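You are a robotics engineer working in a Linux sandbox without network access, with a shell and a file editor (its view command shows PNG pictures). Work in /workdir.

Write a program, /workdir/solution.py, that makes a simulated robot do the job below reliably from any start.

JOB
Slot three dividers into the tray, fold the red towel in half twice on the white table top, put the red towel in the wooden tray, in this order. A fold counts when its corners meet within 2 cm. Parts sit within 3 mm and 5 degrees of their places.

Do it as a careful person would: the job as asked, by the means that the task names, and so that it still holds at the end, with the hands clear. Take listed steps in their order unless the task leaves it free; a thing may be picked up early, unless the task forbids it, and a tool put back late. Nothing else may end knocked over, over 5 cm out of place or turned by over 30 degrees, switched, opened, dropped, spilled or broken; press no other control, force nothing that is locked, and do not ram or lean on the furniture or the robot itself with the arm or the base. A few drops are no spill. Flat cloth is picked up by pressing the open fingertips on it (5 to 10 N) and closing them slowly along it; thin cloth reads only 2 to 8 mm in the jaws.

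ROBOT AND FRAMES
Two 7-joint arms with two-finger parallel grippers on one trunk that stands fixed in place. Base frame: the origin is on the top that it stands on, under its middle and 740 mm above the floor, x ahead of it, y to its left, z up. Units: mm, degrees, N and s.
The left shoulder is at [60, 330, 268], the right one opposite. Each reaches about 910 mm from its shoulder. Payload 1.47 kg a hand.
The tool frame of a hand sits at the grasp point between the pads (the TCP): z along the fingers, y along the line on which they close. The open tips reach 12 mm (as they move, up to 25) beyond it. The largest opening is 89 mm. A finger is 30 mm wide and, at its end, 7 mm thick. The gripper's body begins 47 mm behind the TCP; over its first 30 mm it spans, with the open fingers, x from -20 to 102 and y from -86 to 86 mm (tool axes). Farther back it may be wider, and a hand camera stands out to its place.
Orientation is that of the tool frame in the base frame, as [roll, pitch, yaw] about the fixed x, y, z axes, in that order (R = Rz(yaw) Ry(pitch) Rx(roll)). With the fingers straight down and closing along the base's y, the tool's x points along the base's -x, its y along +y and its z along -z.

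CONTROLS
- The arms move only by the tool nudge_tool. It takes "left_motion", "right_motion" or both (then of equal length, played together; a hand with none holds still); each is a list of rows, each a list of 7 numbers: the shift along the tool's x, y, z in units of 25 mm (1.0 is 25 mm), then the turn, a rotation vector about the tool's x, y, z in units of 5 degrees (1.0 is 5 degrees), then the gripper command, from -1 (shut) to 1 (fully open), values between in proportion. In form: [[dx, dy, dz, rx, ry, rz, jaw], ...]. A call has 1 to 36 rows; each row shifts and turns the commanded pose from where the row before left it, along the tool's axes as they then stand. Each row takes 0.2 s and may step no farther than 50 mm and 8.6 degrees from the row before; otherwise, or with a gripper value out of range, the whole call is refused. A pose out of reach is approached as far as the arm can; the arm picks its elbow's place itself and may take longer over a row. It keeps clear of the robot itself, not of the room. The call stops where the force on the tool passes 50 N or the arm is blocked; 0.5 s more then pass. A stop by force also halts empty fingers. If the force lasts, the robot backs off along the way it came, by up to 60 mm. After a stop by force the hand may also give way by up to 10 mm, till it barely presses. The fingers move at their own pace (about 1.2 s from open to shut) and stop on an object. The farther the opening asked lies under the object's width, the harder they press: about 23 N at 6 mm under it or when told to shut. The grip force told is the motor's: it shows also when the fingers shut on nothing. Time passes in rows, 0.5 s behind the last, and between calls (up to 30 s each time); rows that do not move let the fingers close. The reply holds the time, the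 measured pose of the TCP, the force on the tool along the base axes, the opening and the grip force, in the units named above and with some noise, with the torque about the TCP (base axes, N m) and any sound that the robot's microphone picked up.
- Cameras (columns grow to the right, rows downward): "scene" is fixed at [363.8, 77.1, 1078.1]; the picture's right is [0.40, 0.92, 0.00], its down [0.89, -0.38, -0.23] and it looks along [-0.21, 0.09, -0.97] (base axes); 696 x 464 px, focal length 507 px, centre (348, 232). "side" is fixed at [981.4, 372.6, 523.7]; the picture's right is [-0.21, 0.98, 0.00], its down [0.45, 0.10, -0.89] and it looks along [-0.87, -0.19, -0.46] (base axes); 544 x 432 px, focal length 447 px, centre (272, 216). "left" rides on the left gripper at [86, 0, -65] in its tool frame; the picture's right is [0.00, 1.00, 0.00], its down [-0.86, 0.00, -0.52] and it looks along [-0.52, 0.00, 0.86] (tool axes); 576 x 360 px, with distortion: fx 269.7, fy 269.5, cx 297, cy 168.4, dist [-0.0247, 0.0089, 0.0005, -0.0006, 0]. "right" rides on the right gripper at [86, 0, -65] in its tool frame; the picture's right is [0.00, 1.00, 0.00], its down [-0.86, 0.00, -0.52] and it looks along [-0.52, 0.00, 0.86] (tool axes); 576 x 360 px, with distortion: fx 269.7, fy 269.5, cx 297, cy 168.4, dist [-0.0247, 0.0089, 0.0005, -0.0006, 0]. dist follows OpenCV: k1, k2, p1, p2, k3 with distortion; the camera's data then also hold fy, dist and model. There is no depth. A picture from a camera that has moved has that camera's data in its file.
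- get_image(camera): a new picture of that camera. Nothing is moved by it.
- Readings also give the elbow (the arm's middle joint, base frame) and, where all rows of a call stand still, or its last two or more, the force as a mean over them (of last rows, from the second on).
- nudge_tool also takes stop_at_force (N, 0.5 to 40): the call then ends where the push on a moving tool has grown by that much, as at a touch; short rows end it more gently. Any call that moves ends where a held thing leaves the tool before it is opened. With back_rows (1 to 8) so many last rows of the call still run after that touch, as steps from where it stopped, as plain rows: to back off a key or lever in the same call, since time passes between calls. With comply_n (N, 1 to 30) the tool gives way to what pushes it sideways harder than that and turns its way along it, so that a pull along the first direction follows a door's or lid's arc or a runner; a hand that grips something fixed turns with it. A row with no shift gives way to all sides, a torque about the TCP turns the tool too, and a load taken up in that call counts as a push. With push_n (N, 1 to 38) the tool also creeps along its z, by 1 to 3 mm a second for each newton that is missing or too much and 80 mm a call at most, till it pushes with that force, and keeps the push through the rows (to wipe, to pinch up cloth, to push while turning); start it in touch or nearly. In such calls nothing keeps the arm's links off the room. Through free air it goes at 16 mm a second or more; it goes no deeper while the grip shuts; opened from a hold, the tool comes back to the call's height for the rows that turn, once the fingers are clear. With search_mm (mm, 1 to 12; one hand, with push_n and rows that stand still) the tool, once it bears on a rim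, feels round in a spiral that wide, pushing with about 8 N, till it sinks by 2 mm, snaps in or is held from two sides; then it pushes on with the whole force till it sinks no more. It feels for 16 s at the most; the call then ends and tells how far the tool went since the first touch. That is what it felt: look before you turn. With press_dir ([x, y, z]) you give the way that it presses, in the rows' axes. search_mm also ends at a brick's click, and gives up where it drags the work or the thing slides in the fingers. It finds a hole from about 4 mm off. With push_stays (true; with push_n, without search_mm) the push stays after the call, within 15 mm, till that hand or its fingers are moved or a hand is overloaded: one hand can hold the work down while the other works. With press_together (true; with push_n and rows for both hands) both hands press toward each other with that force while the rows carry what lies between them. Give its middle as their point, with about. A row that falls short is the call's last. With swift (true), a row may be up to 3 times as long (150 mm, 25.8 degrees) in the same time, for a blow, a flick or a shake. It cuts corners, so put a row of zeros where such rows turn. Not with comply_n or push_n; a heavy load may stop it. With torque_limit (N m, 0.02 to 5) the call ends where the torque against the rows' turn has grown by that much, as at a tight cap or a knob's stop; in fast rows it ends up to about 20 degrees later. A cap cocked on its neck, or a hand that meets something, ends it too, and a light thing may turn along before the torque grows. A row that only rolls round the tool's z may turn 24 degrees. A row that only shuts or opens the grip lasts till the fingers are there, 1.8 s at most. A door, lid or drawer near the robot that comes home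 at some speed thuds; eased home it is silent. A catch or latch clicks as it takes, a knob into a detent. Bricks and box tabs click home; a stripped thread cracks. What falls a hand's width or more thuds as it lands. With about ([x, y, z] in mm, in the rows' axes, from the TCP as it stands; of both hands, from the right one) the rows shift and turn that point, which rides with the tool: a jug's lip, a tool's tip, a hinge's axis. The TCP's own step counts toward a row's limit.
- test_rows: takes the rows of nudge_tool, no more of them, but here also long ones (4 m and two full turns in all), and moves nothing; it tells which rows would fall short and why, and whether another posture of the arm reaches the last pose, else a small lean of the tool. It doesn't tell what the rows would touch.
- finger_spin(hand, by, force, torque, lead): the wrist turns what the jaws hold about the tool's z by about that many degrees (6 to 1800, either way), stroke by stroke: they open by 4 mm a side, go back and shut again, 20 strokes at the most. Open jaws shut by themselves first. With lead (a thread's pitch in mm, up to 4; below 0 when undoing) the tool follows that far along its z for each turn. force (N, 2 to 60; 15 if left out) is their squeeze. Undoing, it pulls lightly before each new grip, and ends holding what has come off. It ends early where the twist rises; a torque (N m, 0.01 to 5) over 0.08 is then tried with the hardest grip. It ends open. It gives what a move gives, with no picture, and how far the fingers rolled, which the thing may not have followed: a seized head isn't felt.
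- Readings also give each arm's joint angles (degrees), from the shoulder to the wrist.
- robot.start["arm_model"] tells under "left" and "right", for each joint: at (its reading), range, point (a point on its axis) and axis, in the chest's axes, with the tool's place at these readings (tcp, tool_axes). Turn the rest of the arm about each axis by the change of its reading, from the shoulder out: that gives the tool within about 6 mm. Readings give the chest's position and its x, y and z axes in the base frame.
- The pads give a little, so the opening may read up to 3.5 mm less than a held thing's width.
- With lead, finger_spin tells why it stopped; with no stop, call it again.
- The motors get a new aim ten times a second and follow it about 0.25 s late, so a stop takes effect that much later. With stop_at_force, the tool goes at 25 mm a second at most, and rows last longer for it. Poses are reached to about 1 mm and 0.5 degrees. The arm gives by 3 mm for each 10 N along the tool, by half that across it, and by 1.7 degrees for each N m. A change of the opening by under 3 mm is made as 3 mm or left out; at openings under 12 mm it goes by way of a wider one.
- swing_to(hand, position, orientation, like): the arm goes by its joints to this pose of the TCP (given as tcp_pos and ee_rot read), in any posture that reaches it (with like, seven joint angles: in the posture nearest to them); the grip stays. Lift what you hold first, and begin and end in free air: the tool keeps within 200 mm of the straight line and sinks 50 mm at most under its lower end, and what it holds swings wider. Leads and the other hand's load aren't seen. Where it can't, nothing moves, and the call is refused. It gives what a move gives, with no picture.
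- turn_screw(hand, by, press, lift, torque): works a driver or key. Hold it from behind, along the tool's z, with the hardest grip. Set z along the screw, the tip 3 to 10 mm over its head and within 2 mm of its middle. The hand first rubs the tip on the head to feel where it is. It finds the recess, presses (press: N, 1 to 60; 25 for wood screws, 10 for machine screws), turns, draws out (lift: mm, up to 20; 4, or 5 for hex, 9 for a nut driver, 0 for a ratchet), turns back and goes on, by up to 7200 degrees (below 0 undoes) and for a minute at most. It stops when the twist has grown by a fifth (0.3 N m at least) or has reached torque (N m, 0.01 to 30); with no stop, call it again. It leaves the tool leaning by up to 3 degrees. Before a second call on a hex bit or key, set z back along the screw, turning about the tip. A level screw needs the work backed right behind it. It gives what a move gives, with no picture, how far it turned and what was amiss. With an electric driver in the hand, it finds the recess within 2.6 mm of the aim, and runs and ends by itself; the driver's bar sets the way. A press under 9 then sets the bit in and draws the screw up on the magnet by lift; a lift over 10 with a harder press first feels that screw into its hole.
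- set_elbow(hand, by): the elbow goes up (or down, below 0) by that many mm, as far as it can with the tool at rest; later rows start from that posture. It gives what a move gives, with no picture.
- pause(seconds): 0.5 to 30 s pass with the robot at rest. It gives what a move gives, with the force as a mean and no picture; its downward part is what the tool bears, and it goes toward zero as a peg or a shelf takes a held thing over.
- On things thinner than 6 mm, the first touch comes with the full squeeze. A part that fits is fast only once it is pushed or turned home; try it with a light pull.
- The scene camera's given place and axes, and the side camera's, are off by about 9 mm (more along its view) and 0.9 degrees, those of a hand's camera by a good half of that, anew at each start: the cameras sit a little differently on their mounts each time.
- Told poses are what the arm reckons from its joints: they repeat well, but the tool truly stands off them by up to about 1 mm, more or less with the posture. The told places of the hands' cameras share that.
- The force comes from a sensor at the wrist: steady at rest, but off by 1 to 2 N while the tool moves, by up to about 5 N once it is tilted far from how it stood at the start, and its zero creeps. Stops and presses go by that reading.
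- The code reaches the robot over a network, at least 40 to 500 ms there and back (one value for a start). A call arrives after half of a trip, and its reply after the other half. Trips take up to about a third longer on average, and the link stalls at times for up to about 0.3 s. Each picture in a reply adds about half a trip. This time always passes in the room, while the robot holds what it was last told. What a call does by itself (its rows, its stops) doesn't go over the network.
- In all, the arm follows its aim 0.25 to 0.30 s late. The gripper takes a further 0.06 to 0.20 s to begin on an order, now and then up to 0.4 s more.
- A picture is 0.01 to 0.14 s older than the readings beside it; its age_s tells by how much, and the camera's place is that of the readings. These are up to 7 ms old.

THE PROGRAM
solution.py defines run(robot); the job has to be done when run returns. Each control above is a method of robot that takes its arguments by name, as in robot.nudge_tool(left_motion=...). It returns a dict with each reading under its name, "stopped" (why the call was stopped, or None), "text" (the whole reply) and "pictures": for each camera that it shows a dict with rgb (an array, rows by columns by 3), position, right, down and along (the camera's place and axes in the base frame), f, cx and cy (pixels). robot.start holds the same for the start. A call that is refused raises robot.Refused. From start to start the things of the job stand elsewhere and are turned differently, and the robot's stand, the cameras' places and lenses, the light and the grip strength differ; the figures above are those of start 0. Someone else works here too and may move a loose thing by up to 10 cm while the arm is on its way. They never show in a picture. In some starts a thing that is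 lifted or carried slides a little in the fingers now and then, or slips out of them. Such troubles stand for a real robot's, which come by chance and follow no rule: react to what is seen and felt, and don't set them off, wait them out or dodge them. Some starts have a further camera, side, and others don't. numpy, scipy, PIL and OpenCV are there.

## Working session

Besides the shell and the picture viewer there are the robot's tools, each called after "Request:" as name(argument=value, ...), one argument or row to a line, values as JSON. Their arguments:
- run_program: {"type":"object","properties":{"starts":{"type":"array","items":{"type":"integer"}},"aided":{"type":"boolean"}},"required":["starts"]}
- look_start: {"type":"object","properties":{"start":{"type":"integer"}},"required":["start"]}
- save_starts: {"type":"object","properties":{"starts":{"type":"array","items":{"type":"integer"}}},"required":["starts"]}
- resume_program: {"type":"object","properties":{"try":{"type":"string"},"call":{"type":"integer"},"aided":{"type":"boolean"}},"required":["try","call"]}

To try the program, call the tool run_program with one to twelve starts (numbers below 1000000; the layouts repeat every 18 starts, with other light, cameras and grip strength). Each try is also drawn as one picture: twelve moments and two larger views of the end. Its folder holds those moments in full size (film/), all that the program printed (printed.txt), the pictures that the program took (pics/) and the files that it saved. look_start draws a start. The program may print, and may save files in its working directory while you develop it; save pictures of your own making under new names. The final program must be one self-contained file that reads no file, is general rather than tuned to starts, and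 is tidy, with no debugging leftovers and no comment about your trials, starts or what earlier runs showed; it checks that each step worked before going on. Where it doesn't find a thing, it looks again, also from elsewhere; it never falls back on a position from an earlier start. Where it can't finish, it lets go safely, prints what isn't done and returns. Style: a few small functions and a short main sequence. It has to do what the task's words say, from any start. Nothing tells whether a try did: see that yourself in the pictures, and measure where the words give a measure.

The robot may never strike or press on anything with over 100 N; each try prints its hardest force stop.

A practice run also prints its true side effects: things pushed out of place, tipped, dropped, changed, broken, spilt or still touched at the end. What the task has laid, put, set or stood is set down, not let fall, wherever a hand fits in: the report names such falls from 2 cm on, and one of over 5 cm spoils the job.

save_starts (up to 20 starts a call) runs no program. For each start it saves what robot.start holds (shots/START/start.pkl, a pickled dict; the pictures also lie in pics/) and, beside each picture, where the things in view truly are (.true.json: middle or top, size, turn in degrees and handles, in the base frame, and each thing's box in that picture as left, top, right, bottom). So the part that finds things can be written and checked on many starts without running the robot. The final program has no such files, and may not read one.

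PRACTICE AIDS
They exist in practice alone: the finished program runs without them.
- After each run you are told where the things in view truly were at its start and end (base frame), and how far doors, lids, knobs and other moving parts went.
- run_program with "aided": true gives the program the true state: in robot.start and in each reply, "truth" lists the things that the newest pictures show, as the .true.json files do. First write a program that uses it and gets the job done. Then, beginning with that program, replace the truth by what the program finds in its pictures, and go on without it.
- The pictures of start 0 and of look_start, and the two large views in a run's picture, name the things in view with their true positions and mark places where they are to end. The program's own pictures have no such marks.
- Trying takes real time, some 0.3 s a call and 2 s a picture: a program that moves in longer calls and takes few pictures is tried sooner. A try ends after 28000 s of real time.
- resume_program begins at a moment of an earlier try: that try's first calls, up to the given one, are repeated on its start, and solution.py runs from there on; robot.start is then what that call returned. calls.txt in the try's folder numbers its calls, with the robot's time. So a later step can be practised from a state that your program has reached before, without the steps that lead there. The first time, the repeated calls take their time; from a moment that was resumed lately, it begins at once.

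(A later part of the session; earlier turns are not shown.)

```bash
cd /workdir && wc -l dev/{lib1,cam,tv,dv,div,tow,main,cap,dbg}.py && cat dev/tow.py
```

```text
  226 dev/lib1.py
  157 dev/cam.py
  161 dev/tv.py
   97 dev/dv.py
  222 dev/div.py
  408 dev/tow.py
   45 dev/main.py
   13 dev/cap.py
   61 dev/dbg.py
 1390 total


# ---------------------------------------------------------------- handling the towel
# `side` is 1 where the tray stands on the left and -1 where it stands on the right.
MIDDLE = 150.       # of the free part of the table, toward the tray
HALFWAY = 330.      # how far ahead the towel's middle comes to lie as it is laid out


def abreast(x, middle, span, z, splay=85.):
    """Poses of both hands side by side, their camera sides turned outward by `splay`; height and splay may be given for each."""
    return {hand: [x, middle + SIDE[hand] * span / 2, height, SIDE[hand] * angle]
            for hand, height, angle in zip(HANDS, z * np.ones(2), splay * np.ones(2))}


def carry(rig, waypoints, step=14.):
    """Move the hands that hold the towel through waypoints."""
    for goals in waypoints:
        need(rig.move(goals, step) and all(map(rig.holds, goals)), 'the towel slipped or was out of reach')


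def press(rig, spots, span, force, toward=(0., 0.), roll=0.):
    """Press the fingertips on the cloth, `span` apart; `spots` gives x, y, heading and maybe pitch for each hand.

    `roll` raises the fingertip that stands `toward` one side.
    """
    def at(z):
        return {hand: np.r_[spot[:2], z, np.r_[spot[2:], 0][:2], roll * np.dot(toward, unit(spot[2] + 90))] for hand, spot in spots.items()}

    for hand, above in at(120).items():
        rig.jaw[hand] = span
        if np.linalg.norm(rig.pose(hand)[:3] - above[:3]) > 70:
            rig.swing(hand, above)
    need(rig.move(at(80), 25) and rig.move(at(48), 25), 'the hand did not reach the towel')
    rig.move(at(8), 4, stop_at_force=4)
    rig.grip(dict.fromkeys(spots, span), 4, push_n=force)


def pinch(rig, spots, span, force, toward=(0., 0.), roll=0.):
    """Close the fingertips along the cloth and lift it a little; with `toward`, one finger stands and the other strokes that way."""
    press(rig, spots, span, force, toward, roll)
    if rig.grip(dict.fromkeys(spots, 0), 13, np.multiply(toward, span / 2 - 2), 1.3 * roll, push_n=force):
        rig.grip(dict.fromkeys(spots, 0), 3, push_n=force)
    show(rig, 'closed') #D
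    rig.move({hand: np.r_[rig.pose(hand)[:2], 48, spot[2:]] for hand, spot in spots.items()}, 8)
    show(rig, 'pinched') #D
    return all(map(rig.holds, spots))


def iron(rig, hand, spot, way):
    """Hold the cloth down with one fingertip and slide the other one away from it."""
    press(rig, {hand: [*spot, heading_near(bearing(way) + 90, 0)]}, 13, 8, way, 2)
    rig.grip({hand: 81}, 13, 34 * way, push_n=8)
    show(rig, 'ironed') #D
    rig.shift(hand, 85)
    truth(rig, 'ironed') #D


def stretch(rig, middle, span, most, height, splay=85.):
    """Lift the towel with both hands and part them until it is taut; gives their distance."""
    def pull():
        return (rig.read('right', 'wrist_force')[1] - rig.read('left', 'wrist_force')[1]) / 2

    carry(rig, [abreast(350, middle, span, height, splay)], 25)
    slack = pull()
    while span < most and pull() < slack + .8:
        span += 6
        carry(rig, [abreast(350, middle, span, height, splay)])
    show(rig, f'taut {span}') #D
    return span - 6


def find_tip(rig, side):
    """The towel's foremost tip, wherever it lies, and the bearing that leads inward from it."""
    near, far = HANDS[::side]
    for hand, spot in ((near, [400, 150 * side]), (near, [330, 520 * side]), (far, [400, -250 * side])):
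        rig.park(OTHER[hand])
        with suppress(Setback):
            outline = towel_outline(rig.look(hand, spot, 450), 8)
            tip = outline[np.argmax(outline @ [1, .3 * side])]
            if abs(tip[1] - spot[1]) < 300:
                return tip, bearing(outline[np.linalg.norm(outline - tip, axis=1) < 70].mean(0) - tip)
    raise Setback('the towel is not in view')


def take_up(rig, side, keep=None):
    """Get the towel into one hand, from any state; a hold low over the table is given up, except that of the hand to `keep`."""
    near, far = HANDS[::side]
    for hand in (far, near):
        if rig.pose(hand)[2] < 200 and not (hand == keep and rig.holds(hand)):
            rig.grip({hand: max(60, rig.jaw[hand])})
            rig.shift(hand, max(150, rig.pose(hand)[2]))
            rig.park(hand)
    if len(rig.holders()) == 2:
        rig.grip({near: OPEN})
    for inside in (33, 40, 50, 65):
        if rig.holders():
            return
        tip, inward = find_tip(rig, side)
        spot = tip + inside * unit(inward)
        log('tip', tip, inward) #D
        hand = near if np.linalg.norm(spot - SHOULDER[near]) < 680 else far
        rig.park(OTHER[hand])
        if not pinch(rig, {hand: [*spot, heading_near(inward, bearing(spot - SHOULDER[hand]))]}, inside + 17, 8):
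            rig.shift(hand, 150)
    need(rig.holders(), 'the towel was not caught')


def put_down(rig):
    """Lower what the hands hold to the middle of the table and let go."""
    hands = rig.holders()
    if hands:
        rig.move({hand: [330, 130 * SIDE[hand], 200, 0] for hand in hands}, 25)
    for hand in hands:
        rig.shift(hand, 35, 5, stop_at_force=6)
        rig.grip({hand: 60})


def hang(rig, hand, axis, twisted=0.):
    carry(rig, [{hand: [*axis, 690, bearing(axis - SHOULDER[hand]) + twisted, 20]}], 30)


def take_lowest(rig, hand, axis, misses):
    """Take the lowest tip of the hanging towel between the pads; gives its height, or None."""
    def view(heading, height):
        rig.swing(hand, [*(axis + 170 * unit(heading)), height, heading, -60])
        return rig.picture(hand)

    headings, twists = SIDE[hand] * np.array([97, 76, 55]), np.roll([0, 65, -65, 30, -30], -2 * misses)
    hang(rig, OTHER[hand], axis, twists[0] * SIDE[hand])
    pic = view(headings[1], 360)
    rays = hanging_tips(pic)
    if not len(rays):
        return None
    height = pic.position[2] + rays[0, 2] / np.linalg.norm(rays[0, :2]) * np.linalg.norm(axis - pic.position[:2])
    for i, widest in enumerate((33, 48, 48)):
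        if i:
            hang(rig, OTHER[hand], axis, twists[i] * SIDE[hand])
            rig.call('pause', seconds=3.)
        found = lowest_tip([view(heading, np.clip(height + 75, 260, 500)) for heading in headings], axis)
        log('lowest', found) #D
        if found:
            tip, ahead = found[0], unit(headings)[0]
            widths = np.where((tip[0] + 340 * ahead < 570) & (tip[0] + 200 * ahead > 275), found[1], 99)
            if min(widths) < widest:
                break
    if not found:
        return None
    heading = headings[np.argmin(widths)]
    rig.move({hand: [*(tip[:2] + 90 * unit(heading)), tip[2] + 10, heading, -90]})
    rig.move({hand: [*(tip[:2] + 5 * unit(heading)), tip[2] + 10, heading, -90]}, 25)
    rig.grip({hand: 0})
    rig.shift(hand, tip[2] + 40, 20)
    show(rig, 'air') #D
    return tip[2] if rig.holds(hand) else None


def take_diagonal(rig, side):
    """Pass the towel from hand to hand by its lowest tip until two opposite corners are held; gives about their distance."""
    axis, misses = np.array([310, 70 * side]), 0
    for _ in range(7):
        if not rig.holders():
            take_up(rig, side)
        holder = rig.holders()[0]
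        helper = OTHER[holder]
        rig.grip({helper: OPEN})
        rig.park(helper)
        rig.shift(holder, max(250, rig.pose(holder)[2]))
        height = take_lowest(rig, helper, axis, misses)
        if height is None:
            misses += 1
            continue
        length = 690 - height
        log('length', length) #D
        if length > 485:
            return length
        rig.move(abreast(340, axis[1], length - 20, 450), 30)
        rig.move({holder: [340, axis[1] + SIDE[holder] * .35 * length, 450 - .3 * length, 85 * SIDE[holder]],
                  helper: [340, axis[1] - SIDE[holder] * .35 * length, 450 + .3 * length, 85 * SIDE[helper]]}, 30)
        if rig.holds(helper):
            rig.grip({holder: OPEN})
    put_down(rig)
    raise Setback('two opposite corners were not caught')


def let_go(rig, hands, middle):
    rig.grip(dict.fromkeys(hands, 60))
    rig.move({hand: abreast(280, middle, 420, 260, 45)[hand] for hand in hands})


def view_corners(rig, hand, middle, end):
    return rig.look(hand, [400, middle + 60 * SIDE[end]], 240, 0, 15)


def take_corner(rig, hand, middle, end):
    """Pinch the trailing corner on one hand's side (`end`), with the pleat along its short edge; gives its name, or None.

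    The hand on that side comes with its wrist wound outward, for the turn that it will have to make.
    """
    for opening, force, flaw in ((44, 8, 1.4), (48, 9, 1.7), (52, 10, 1.7)):
        corner = trailing_corner(view_corners(rig, hand, middle, end), middle, SIDE[end])
        log('corner', corner) #D
        if corner.flaw > flaw:
            return None
        heading = wrap(corner.inward + 180 - 45 * SIDE[end])
        inset = np.array([20, 10 + opening / 2]) + .7 * max(0, corner.gap - 5)
        spot = corner.point - quadrant(heading) @ (inset * [1, SIDE[end]])
        if hand == end:
            azimuth = bearing(spot - SHOULDER[hand])
            heading = azimuth + np.clip(heading + 180 * SIDE[hand] - azimuth, -168, 168)
        if pinch(rig, {hand: [*spot, heading]}, opening, force):
            return corner.name


def draw_diagonal(rig, middle, span):
    """Draw the towel, held by opposite corners, onto the table, so that the other two corners trail as flaps."""
    carry(rig, [abreast(350, middle, span - 80, 400)], 25)
    span = stretch(rig, middle, span - 54, span, 400) - 6
    carry(rig, [abreast(x, middle, span, z) for x, z in ((545, 305), (300, 172), (195, 75))], 18)


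def take_flaps(rig, upper, middle):
    """Let go of the drawn towel and take both flaps, the upper one first; tells whether that worked."""
    let_go(rig, HANDS, middle)
    if take_corner(rig, upper, middle, upper) is None:
        return False
    carry(rig, [{upper: abreast(260, middle, 280, 130)[upper]}], 25)
    return take_corner(rig, OTHER[upper], middle, OTHER[upper]) is not None


def take_short_edge(rig, first, middle):
    """With a long edge held, draw the corner under one hand onto the table and take it with the other; gives its name, or None."""
    second = OTHER[first]
    rise = 170 * (np.array(HANDS) == second)
    span = np.linalg.norm(rig.pose(first)[:2] - rig.pose(second)[:2]) - 25
    carry(rig, [abreast(300, middle, span - 20, 200)], 25)
    span = np.sqrt(stretch(rig, middle, span, 420, 400) ** 2 - 170 ** 2)
    carry(rig, [abreast(545, middle, span, 320 + rise)], 20)
    carry(rig, [abreast(x, middle, span, z) for x, z in ((300, 180 + rise), (195, 85 + rise), (195, 85))], 18)
    let_go(rig, [second], middle)
    return take_corner(rig, second, middle - 45 * SIDE[first], first)


def take_edge(rig, side):
    """Get the ends of a short edge into the hands; gives the name of each hand's corner and the hand that took its corner first.

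    A tip taken in the air is twisted, so each hand swaps it for a corner that trails flat as the towel is drawn onto the table.
    The first hand has to take the upper flap, or the other one would hook over the edge. The far hand is to hold an even corner:
    those stick out a little and stay flat, as the second fold needs it. Where that doesn't suit, the other diagonal does.
    """
    (near, far), middle, span = HANDS[::side], 140 * side, None
    for attempt in range(8):
        if not span:
            take_up(rig, side, far if attempt else None)
            span, first = take_diagonal(rig, side), near
        draw_diagonal(rig, middle, span)
        let_go(rig, [first], middle)
        pic, span = view_corners(rig, first, middle, first), None
        flap = trailing_corner(pic, middle, SIDE[first])
        log('flap', first, flap, rig.state['t']) #D
        if flap.flaw > 1.4:
            continue
        upper = first if lies_on_top(pic, flap, SIDE[first]) else OTHER[first]
        if upper != first or flap.name % 2 != (first == near):
            span, first = take_flaps(rig, upper, middle) and 450, upper
        elif take_corner(rig, first, middle, first) is not None:
            name = take_short_edge(rig, first, MIDDLE * side)
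            if name is not None and name % 2 == (first == far):
                return {OTHER[first]: name, first: name ^ 1}, first
    raise Setback('a short edge was not caught')


def lay_out(rig, middle, first):
    """Lay the towel, held by a short edge, flat on the table; the hand that took its corner first turns along with it."""
    splay = np.where(np.array(HANDS) == first, -85, 85)
    carry(rig, [abreast(350, middle, 230, 250, splay)], 25)
    span = stretch(rig, middle, 270, 330, 480, splay)
    need(span < 324, 'a long edge was taken for a short one')
    carry(rig, [abreast(550, middle, span, 462, splay)], 20)
    rig.call('pause', seconds=1.5)
    truth(rig, 'curtain') #D
    carry(rig, [abreast(x, middle, span, z, splay) for x, z in ((545, 420), (190, 70))], 28)
    let_go(rig, HANDS, middle)


def first_fold(rig, side, names):
    """Pinch the middles of both long edges, lift the towel so that its halves hang together, and lay it down."""
    (near, far), middle = HANDS[::side], MIDDLE * side
    for force in (8, 9, 10):
        rig.park(far)
        pic = rig.look(near, [460, middle], 450, 0, 14)
        outline = towel_outline(pic)
        ends = stripe_ends(pic, outline, np.array([HALFWAY, outline[np.abs(outline[:, 0] - HALFWAY) < 30, 1].mean()]))
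        heading, width = bearing(ends['left'] - ends['right']) - 90, np.linalg.norm(ends['left'] - ends['right']) + 45
        log('ends', ends, heading, width) #D
        need(-45 < width - SHORT < 28 and abs(heading) < 15, 'the towel did not lie flat')
        spots = {hand: [*(end + unit(heading) * (4 if names[hand] > 1 else -4)), heading + 90 * SIDE[hand]] for hand, end in ends.items()}
        rig.swing(near, abreast(280, middle, 420, 260, 45)[near])
        if pinch(rig, spots, 46, force):
            break
        let_go(rig, HANDS, middle)
    need(len(rig.holders()) == 2, 'the long edges were not caught')
    span = stretch(rig, middle, 259, 300, 270)
    carry(rig, [abreast(515, middle, span, 250)])
    rig.call('pause', seconds=2.)
    truth(rig, 'double') #D
    carry(rig, [abreast(x, middle, span, z) for x, z in ((295, 130), (220, 40))])
    let_go(rig, HANDS, middle)


def second_fold(rig, side):
    """Pinch both ends of the doubled towel's far edge and lay that edge on the near one."""
    near, far = HANDS[::side]
    out, inset, pitch, tilt = {near: -1, far: 1}, {near: 8, far: 40}, {near: 0, far: -10}, {near: .5, far: 1}
    rig.park(far)
    outline = towel_outline(rig.look(near, [380, MIDDLE * side], 360), 3)
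    centre, heading, size, filled = rectangle(outline)
    log('rect', centre, heading, size, filled) #D
    need(np.all(np.abs(size - [LONG / 2, SHORT + 5]) < [11, 18]) and filled > .95, 'the first fold was not true')
    ends = {near: centre - quadrant(heading) @ (size / 2 * [1, side]), far: outer_corner(outline, np.diag([1, -side]))}
    spots = {hand: [*(ends[hand] + [-inset[hand] * out[hand], 18 * side]), 90 - 90 * out[hand], pitch[hand]] for hand in out}
    need(pinch(rig, spots, 44, 7, (0, side), 3.5), 'the doubled edge was not caught')
    span, reach = rig.pose(far)[0] - rig.pose(near)[0], ends[far][0] - rig.pose(far)[0]
    bite = np.mean([(rig.pose(hand)[1] - ends[hand][1]) * side for hand in out])
    aim = {near: np.array([208., 190 * side]), far: np.array([208. + span, 190 * side])}

    def at(short, z, roll=0):
        return {hand: [*(aim[hand] - [0, short * side]), z, 90 - 90 * out[hand], pitch[hand], -roll * side * out[hand] * tilt[hand]] for hand in out}

    carry(rig, [at(180, 95)])
    behind = (rig.pose(far)[:2] - towel_outline(rig.picture(far)))
    log('behind', (behind[np.abs(behind[:, 0]) < 50, 1] * side).max(initial=0)) #D
    need((behind[np.abs(behind[:, 0]) < 50, 1] * side).max(initial=0) < 35, 'the lower layer was left behind')
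    carry(rig, [at(200, 162), at(162, 135), at(100, 85)])
    seen = {hand: outer_corner(towel_outline(rig.picture(hand)), np.diag([out[hand], side])) for hand in out}
    log('seen', seen, 'bite', bite) #D
    need(abs(seen[far][1] - aim[far][1]) < 60, 'the doubled towel did not lie flat')
    aim = {far: seen[far] - [reach, 0], near: np.array([seen[far][0] - reach - span, seen[near][1]])}
    carry(rig, [at(bite + 16, 58, 15), at(bite - 8, 38, 25)], 8)
    rig.grip(dict.fromkeys(HANDS, 30), 3)
    rig.move(at(bite - 12, 85, 10), 10)
    rig.move(at(90, 220))
    rig.park(far)


def see_packet(rig, side, spot, z, name, heading=0.):
    """The twice folded towel, with corner `name` on top, as seen from above a spot."""
    pic = rig.look(HANDS[::side][0], spot + 62 * unit(heading), 340, heading)
    centre, heading, size, filled = rectangle(towel_outline(pic, z))
    packet = Packet(centre, heading, size, filled, *corner_stack(pic, quadrant(heading) * [1, side], name, z + 3))
    log('packet', *packet) #D
    return packet


def smooth_edge(rig, side, name):
    """Iron the edge flat where the fingers have curled it; gives the packet as it lies then."""
    hand, packet = HANDS[::side][0], see_packet(rig, side, np.array([320, 125 * side]), 6, name)
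    for insides in ((packet.size[0] - 20, 48, 17), (30,), (15,)):
        ways = quadrant(packet.heading) * [1, side]
        for inside in insides:
            iron(rig, hand, packet.corner - ways @ [inside, 55], ways[:, 1])
        packet = see_packet(rig, side, packet.centre, 6, name)
        if packet.short[1] < 8 and packet.flaw < 1:
            break
    return packet


def is_neat(packet, slack):
    """Whether a packet is a quarter of the towel with its corners together; a `slack` over 1 eases the limits."""
    misfit = np.abs(packet.size - [207, 159]) / [14, 10]
    return max(*misfit, (1 - packet.filled) / .05, np.linalg.norm(packet.short) / 12, packet.flaw) < slack


def fold_towel(rig, side):
    """Fold the towel twice on the table; gives the packet and the name of the corner that lies on top."""
    names, first = take_edge(rig, side)
    log('names', names, _C[0]) #D
    lay_out(rig, MIDDLE * side, first)
    first_fold(rig, side, names)
    second_fold(rig, side)
    top = names[HANDS[::side][1]]
    return smooth_edge(rig, side, top), top


def compartment(tray):
    """The middle of the tray's free part."""
    return tray.middle - 52 * unit(tray.heading)


def stow_towel(rig, tray, packet, name):
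    """Take the folded towel by its second fold, which wraps all layers, and draw it in over the tray's outer rim, so that it trails flat."""
    side = int(np.sign(tray.middle[1]))
    hand, place, ahead = HANDS[::side][0], compartment(tray), heading_near(tray.heading, 0)
    ways = quadrant(packet.heading) * [1, side]
    spot = packet.centre + ways @ [15, 13 - packet.size[1] / 2]
    need(pinch(rig, {hand: [*spot, packet.heading]}, 58, 8, ways[:, 1], 3), 'the folded towel was not caught')

    def at(outward, z):
        return {hand: [*(place + quadrant(ahead) @ [15, outward * side]), z, ahead]}

    carry(rig, [{hand: [*(spot + ways[:, 1] * outward), z, packet.heading]} for outward, z in ((55, 105), (120, 200))])
    truth(rig, 'hanging') #D
    carry(rig, [{hand: [340, 520 * side, 240, 0]}, at(175, 240), at(175, 155)], 20)
    carry(rig, [at(95, 125), at(10, 75), at(-33, 50)], 10)
    rig.move(at(-33, 25), 4, stop_at_force=3)
    show(rig, 'down'); truth(rig, 'laid') #D
    rig.grip({hand: 42}, 8, -18 * side * unit(ahead + 90), push_n=4)
    rig.shift(hand, 130, 14)
    return see_packet(rig, side, place, 12, name, 90 * side)
```

```bash
cd /workdir && cat dev/main.py dev/cap.py dev/dbg.py dev/lib1.py
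```

```text
# ---------------------------------------------------------------- the job
def fold_and_stow(rig, tray):
    """Fold the towel and put it in the tray, from the beginning again as long as a check fails."""
    side, reason = int(np.sign(tray.middle[1])), None
    for slack in (1, 1.1, 1.2, 1.35, 1.5, 1.7, 2, 2.5):
        log('ATTEMPT', slack, rig.state['t'], _C[0]) #D
        try:
            packet, top = fold_towel(rig, side)
            log('FOLDED', is_neat(packet, slack), rig.state['t'], _C[0]) #D
            need(is_neat(packet, slack), 'its corners did not meet')
            tray = slot_dividers(rig, tray)
            packet = stow_towel(rig, tray, packet, top)
            log('STOWED', is_neat(packet, 1.3 * slack), rig.state['t'], _C[0]) #D
            need(is_neat(packet, 1.3 * slack) and np.linalg.norm(packet.centre - compartment(tray)) < 25, 'it did not stay folded in the tray')
            return
        except Setback as setback:
            log('SETBACK', setback, rig.state['t'], _C[0]); truth(rig, 'setback') #D
            reason = setback
    raise reason


def finish(rig):
    """Lower what is still held to the table, let go and take the hands away."""
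    with suppress(Setback):
        put_down(rig)
    for hand in HANDS:
        with suppress(Setback):
            rig.shift(hand, max(200, rig.pose(hand)[2]))
            rig.park(hand)


def run(robot):
    rig, to_do = Rig(robot), 'slotting the dividers, folding the towel and putting it in the tray'
    rig.truth = robot.start.get('truth', []) #D
    try:
        rig.calibrate()
        tray = slot_dividers(rig, find_tray(rig))
        log('DIVIDERS', rig.state['t'], _C[0]) #D
        to_do = 'folding the towel and putting it in the tray'
        fold_and_stow(rig, tray)
    except Setback as setback:
        print(f'Not done: {to_do} ({setback}).')
    finish(rig)
class Late(Exception): pass
_take_up, _take_lowest, _is_neat, _stow = take_up, take_lowest, is_neat, stow_towel
def take_up(rig, *a):
    if rig.state['t'] > CAP: raise Late()
    _take_up(rig, *a)
def take_lowest(rig, *a):
    if rig.state['t'] > CAP + 60: raise Late()
    return _take_lowest(rig, *a)
def is_neat(packet, slack):
    log('NEAT', [s for s in (1, 1.3, 1.6, 2, 3, 99) if _is_neat(packet, s)][0])
    return _is_neat(packet, 3)
CAP = 400
run = guarded(run)


import pickle, json, time, sys
np.set_printoptions(precision=1, suppress=True, linewidth=200)
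_LOG = open('log.txt', 'w'); _N = [0]; _C = [0]
np.set_printoptions(legacy='1.25')
def log(*a): print(*a, file=_LOG, flush=True)
def things(rig, name): return [t for t in getattr(rig, 'truth', []) if t['name'] == name]
def tw(rig, tag=''):
    t = things(rig, 'red towel')
    log('  T', tag, 't', rig.state['t'], 'call', _C[0], t and (np.array(t[0]['own_corners']).astype(int).tolist(), t[0]['lies_open'], t[0]['top_z'], 'spread', int(np.linalg.norm(np.array(t[0]['own_corners'])[:, None] - t[0]['own_corners'], axis=2).max())))
_picture = Rig.picture
def _saved(rig, hand, tag=None):
    pic = _picture(rig, hand); _N[0] += 1
    f = sys._getframe(1)
    while f.f_code.co_name in ('look', 'view', 'view_corners', 'survey', '<dictcomp>', '<listcomp>'): f = f.f_back
    tag = tag or f.f_code.co_name.replace('_', '')
    pickle.dump({**rig.state, 'pictures': {hand: pic.data}, 'truth': getattr(rig, 'truth', []), 'place': (pic.position, pic.axes)}, open(f'snap_{_N[0]:03d}_{hand}_{tag}.pkl', 'wb'))
    log('  P', _N[0], tag, 'call', _C[0]) if any(k in tag for k in ('tray', 'divider', 'lookouts')) else tw(rig, f'#{_N[0]} {tag}')
    return pic
Rig.picture = _saved
def show(rig, tag=''):
    log('  S', tag, 't', rig.state['t'], 'call', _C[0], *[f"| {h[0]} {rig.pose(h).round().astype(int)} F{rig.state[h+'_wrist_force']} w{rig.state[h+'_gripper_width']}" for h in HANDS], (rig.state['stopped'] or '')[:60])
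def resumed(robot):
    g = Rig(robot); start = int(__import__('os').getcwd().split('start')[-1])
    S0 = pickle.load(open(f'/workdir/shots/{start}/start.pkl', 'rb'))
    robot.start['arm_model'] = S0['arm_model']
    g.mount = {h: find_mount([S0['pictures'][h]])[0] for h in HANDS}
    g.jaw = {h: (0 if g.read(h, 'grasp_force') > 5 else float(g.read(h, 'gripper_width'))) for h in HANDS}
    return g
_call = Rig.call
def _logged(self, name, **args):
    _C[0] += 1
    r = _call(self, name, **args)
    if 'truth' in r: self.truth = r['truth']
    for h in HANDS:
        if h + '_elbow' in r and r[h + '_elbow'][0] < -160: log('ELBOW', name, h, r[h + '_elbow'], [int(v) for v in r[h + '_joint angles']])
    if r.get('stopped') and 'as was asked' not in r['stopped']: log('STOP', r.get('t'), r['stopped'][:150])
    for line in r.get('text', '').split('\n'):
        if ('short' in line or 'out of reach' in line) and name != 'get_image': log('SHORT', r.get('t'), line[:200])
    return r
Rig.call = _logged
def truth(g, tag):
    r = g.call('get_image', camera='scene'); _N[0] += 1
    pickle.dump({**g.state, **r}, open(f'snap_{_N[0]:03d}_scene_{tag}.pkl', 'wb'))
    tw(g, f'#{_N[0]} {tag}'); t = things(g, 'red towel')
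    return np.array(t[0]['own_corners']) if t else None
def guarded(f):
    def run(robot):
        try: f(robot)
        except Exception:
            import traceback; log(traceback.format_exc()[-1500:]); print('crashed')
    return run
START = int(__import__('os').getcwd().split('start')[-1]) if 'start' in __import__('os').getcwd() else -1
def variant():
    n = json.load(open('/workdir/dev/var.json')); json.dump(n + 1, open('/workdir/dev/var.json', 'w')); log('VARIANT', n)
    return n
def dv(rig, hand=None):
    for t in things(rig, 'tray divider') + [t for t in things(rig, 'wooden tray') if 'centre' in t]:
        if hand and t['name'] == 'tray divider' and t['centre'][2] < 60: continue
        log('   true', t['name'][:4], t['centre'], t['yaw'], t['tilt'], hand and t['name'] == 'tray divider' and rig.axes(hand).T @ (t['centre'] - rig.read(hand, 'tcp_pos')) or '' if False else (rig.axes(hand).T @ (t['centre'] - rig.read(hand, 'tcp_pos')) if hand else ''))
from collections import namedtuple
from contextlib import suppress
from functools import cached_property
from itertools import chain, product

import numpy as np
import cv2
from scipy.ndimage import gaussian_filter1d, map_coordinates, minimum_filter1d
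from scipy.optimize import least_squares
from scipy.spatial.transform import Rotation

HANDS = ('left', 'right')
SHOULDER = {'left': np.array([60., 330.]), 'right': np.array([60., -330.])}
OTHER = {'left': 'right', 'right': 'left'}
SIDE = {'left': 1, 'right': -1}
OPEN = 89.


class Setback(Exception):
    """A step that didn't work out."""


def need(condition, otherwise):
    if not condition:
        raise Setback(otherwise)


def wrap(angle, period=360.):
    return (angle + period / 2) % period - period / 2


def heading_near(line, heading):
    """Of a line's two ways, the one nearer to a heading."""
    return heading + wrap(line - heading, 180)


def bearing(v):
    return np.degrees(np.arctan2(v[1], v[0]))


def unit(angle):
    return np.array([np.cos(np.radians(angle)), np.sin(np.radians(angle))])


def quadrant(angle):
    """A way and the way to its left, as columns."""
    return unit(angle + np.array([0, 90]))


def attitude(heading, pitch=0., roll=0.):
    """Tool axes: fingers down, camera side toward `heading`, fingers swung that way by `pitch` and to its left by `roll`."""
    return Rotation.from_euler('ZXY', [heading, 180 + roll, pitch], degrees=True).as_matrix()


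def angles_of(axes):
    heading, roll, pitch = Rotation.from_matrix(axes @ attitude(0)).as_euler('ZXY', degrees=True)
    return np.array([heading, -pitch, roll])


def full(pose):
    return np.r_[pose, 0., 0.][:6]


def lean(hand, point):
    """Outward tilt of the tool for points that an upright tool doesn't reach."""
    v = point[:2] - SHOULDER[hand]
    beyond = max(0., np.hypot(np.hypot(*v) - 76, point[2] - 22) - 625)
    within = max(0., np.interp(point[2], [40, 160], [215, 290]) - np.hypot(*v)) * min(1., 1.3 * unit(bearing(v))[0] ** 2)
    return Rotation.from_rotvec(np.r_[unit(bearing(v) - 90), 0] * (.28 * beyond - .2 * within), degrees=True).as_matrix()


def tool_axes(hand, pose):
    return lean(hand, pose) @ attitude(*pose[3:])


def pose_of(hand, point, axes):
    return np.r_[point, angles_of(lean(hand, point).T @ axes)]


class Rig:
    def __init__(self, robot):
        self.robot, self.state = robot, robot.start
        self.jaw = {hand: OPEN for hand in HANDS}
        self.mount = {}

    def call(self, name, **args):
        try:
            reply = getattr(self.robot, name)(**args)
        except self.robot.Refused as refusal:
            raise Setback(f'the robot refused a move: {refusal}')
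        if 't' in reply:
            self.state = reply
        return reply

    def read(self, hand, what):
        return np.array(self.state[f'{hand}_{what}'], float)

    def holds(self, hand):
        return self.jaw[hand] == 0 and self.read(hand, 'gripper_width') > .45 and self.read(hand, 'grasp_force') > 1

    def holders(self):
        return [hand for hand in HANDS if self.holds(hand)]

    def axes(self, hand):
        return Rotation.from_euler('xyz', self.read(hand, 'ee_rot'), degrees=True).as_matrix()

    def pose(self, hand):
        """[x, y, z, heading, pitch, roll]"""
        return pose_of(hand, self.read(hand, 'tcp_pos'), self.axes(hand))

    def polar(self, hand, pose):
        v = pose[:2] - SHOULDER[hand]
        return np.array([np.hypot(*v), bearing(v), pose[2], wrap(pose[3] - bearing(v)), *pose[4:]])

    def path(self, hand, goal, arc, n):
        a, b = self.polar(hand, self.pose(hand)), self.polar(hand, goal)
        s = np.linspace(0, 1, n + 1)[:, None]
        q = a + (b - a) * s
        xy = SHOULDER[hand] + q[:, :1] * unit(q[:, 1]).T if arc else self.pose(hand)[:2] * (1 - s) + goal[:2] * s
        return np.c_[xy, q[:, 2], q[:, 1] + q[:, 3], q[:, 4:]]

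    def follow(self, paths, **options):
        """Run the hands through lists of poses, in step."""
        frames = {hand: [(self.read(hand, 'tcp_pos'), self.axes(hand))] + [(pose[:3], tool_axes(hand, pose)) for pose in path]
                  for hand, path in paths.items()}
        legs = [[(q - p, R, Rotation.from_matrix(R.T @ Q).as_rotvec(degrees=True)) for (p, R), (q, Q) in zip(f, f[1:])]
                for f in frames.values()]
        rows = []
        for leg in zip(*legs):
            n = int(max(max(np.linalg.norm(shift) / 49, np.linalg.norm(spin) / 8.4) for shift, _, spin in leg)) + 1
            rows += [[np.r_[shift @ R @ turn(spin * i / n) / 25 / n, spin / 5 / n, 2 * self.jaw[hand] / OPEN - 1].tolist()
                      for hand, (shift, R, spin) in zip(paths, leg)] for i in range(n)]
        for i in range(0, len(rows), 36):
            motions = {f'{hand}_motion': list(motion) for hand, motion in zip(paths, zip(*rows[i:i + 36]))}
            stopped = self.call('nudge_tool', **motions, **options)['stopped']
            if stopped:
                return stopped

    def move(self, goals, step=45., arc=False, **options):
        """Move hands to their goals together, straight or round their shoulders; tells whether they got there."""
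        goals = {hand: full(goal) for hand, goal in goals.items()}
        for _ in range(3):
            legs = np.concatenate([np.diff(self.path(hand, goal, arc, 20), axis=0) for hand, goal in goals.items()])
            n = int(20 * max(np.linalg.norm(legs[:, :3], axis=1).max() / step, np.abs(legs[:, 3:]).sum(1).max() / 7.5)) + 1
            holding = self.holders()
            stopped = self.follow({hand: self.path(hand, goal, arc, n)[1:] for hand, goal in goals.items()}, **options)
            if not stopped or 'left the tool' not in stopped or self.holders() != holding:
                break
        return not stopped and all(np.linalg.norm(self.pose(hand)[:3] - goal[:3]) < 15 for hand, goal in goals.items())

    def shift(self, hand, z, step=30., **options):
        pose = self.pose(hand)
        pose[2] = z
        return self.move({hand: pose}, step, **options)

    def posture(self, hand, pose):
        """Joint angles for a pose, with the elbow in the upright plane through the shoulder."""
        model = self.robot.start['arm_model'][hand]
        points, axes = np.array(model['point']), np.array(model['axis'])
        target = pose[:3] - self.robot.start['chest position']

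        def miss(free):
            turns = Rotation.from_rotvec(axes * (np.insert(free, 2, 0) - model['at'])[:, None], degrees=True).as_matrix()
            p, R = np.array(model['tcp']), np.array(model['tool_axes']).T
            for point, turn in zip(points[::-1], turns[::-1]):
                p, R = point + turn @ (p - point), turn @ R
            return np.r_[p - target, 100 * (R - tool_axes(hand, pose)).ravel()]

        sign = -axes[0, 2]
        _, azimuth, _, twist = self.polar(hand, pose)[:4]
        return np.insert(least_squares(miss, [-sign * azimuth, -10, 130, 0, 60, sign * twist]).x, 2, 0)

    def swing(self, hand, goal, spin=0.):
        """Go to a pose by the joints, or straight in from the free middle; `spin` turns the shoulder under an upright upper arm."""
        def reached(pose):
            angles = Rotation.from_matrix(tool_axes(hand, pose)).as_euler('xyz', degrees=True)
            like = self.posture(hand, pose) + spin * np.array([1, 0, -1, 0, 0, 0, 0])
            try:
                return self.call('swing_to', hand=hand, position=pose[:3].tolist(), orientation=angles.tolist(), like=like.tolist())
            except Setback:
                log('REFUSED', hand, pose) #D
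                return None

        goal = full(goal)
        sweep = abs(self.polar(hand, goal)[1] - self.polar(hand, self.pose(hand))[1])
        if not all(map(reached, self.path(hand, goal, True, int(sweep // 70) + 1)[1:])):
            if goal[1] * SIDE[hand] < 0:
                reached(np.r_[270, .35 * goal[1], max(goal[2], 170), goal[3:]])
            self.move({hand: goal}, arc=goal[1] * SIDE[hand] > 0, stop_at_force=10)

    def grip(self, openings, rows=1, drift=(0., 0.), roll=0., **options):
        """Set the jaws, while the hands shift by `drift` on the level and the fingers swing that way by `roll`."""
        motions = {}
        for hand, opening in openings.items():
            shift = np.r_[drift, 0] @ self.axes(hand) / 25 / rows
            steps = np.linspace(self.jaw[hand], opening, rows + 1)[1:]
            motions[f'{hand}_motion'] = [np.r_[shift, roll * np.sign(shift[1]) / 5 / rows, 0, 0, 2 * s / OPEN - 1].tolist() for s in steps]
            self.jaw[hand] = opening
        return self.call('nudge_tool', **motions, **options)['stopped']

    def calibrate(self):
        """Park the hands and find out how their cameras sit."""
        for hand in sorted(HANDS, key=lambda hand: -SIDE[hand] * self.pose(hand)[1]):
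            self.park(hand)
            self.mount[hand] = find_mount([shot['pictures'][hand] for shot in (self.robot.start, self.call('get_image', camera=hand))])[0]

    def picture(self, hand):
        data = self.call('get_image', camera=hand)['pictures'][hand]
        tool, mount = np.array([data['right'], data['down'], data['along']]).T @ LENS_AXES, self.mount[hand]
        return Picture(data, self.read(hand, 'tcp_pos') + tool @ (LENS_AT + mount[:3]), LENS_AXES @ (tool @ turn(mount[3:])).T)

    def look(self, hand, spot, height, heading=0., pitch=12.):
        """Picture from `height` above `spot`, between the open fingers."""
        if self.jaw[hand] != OPEN:
            self.grip({hand: OPEN})
        self.swing(hand, [*(np.r_[spot[:2], height] - attitude(heading, pitch) @ LENS_AT), heading, pitch])
        return self.picture(hand)

    def park(self, hand):
        self.swing(hand, [*(SHOULDER[hand] + 300 * unit(30 * SIDE[hand])), 400, 0, 10])

    def stand_clear(self, hand):
        """Park with the upper arm upright, which leaves the most room beside the arm's foot."""
        pose = [*(SHOULDER[hand] + 460 * unit(20 * SIDE[hand])), 440, 20 * SIDE[hand]]
        if np.linalg.norm(self.pose(hand)[:3] - pose[:3]) > 10:
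            self.swing(hand, pose, 85 * SIDE[hand])
```

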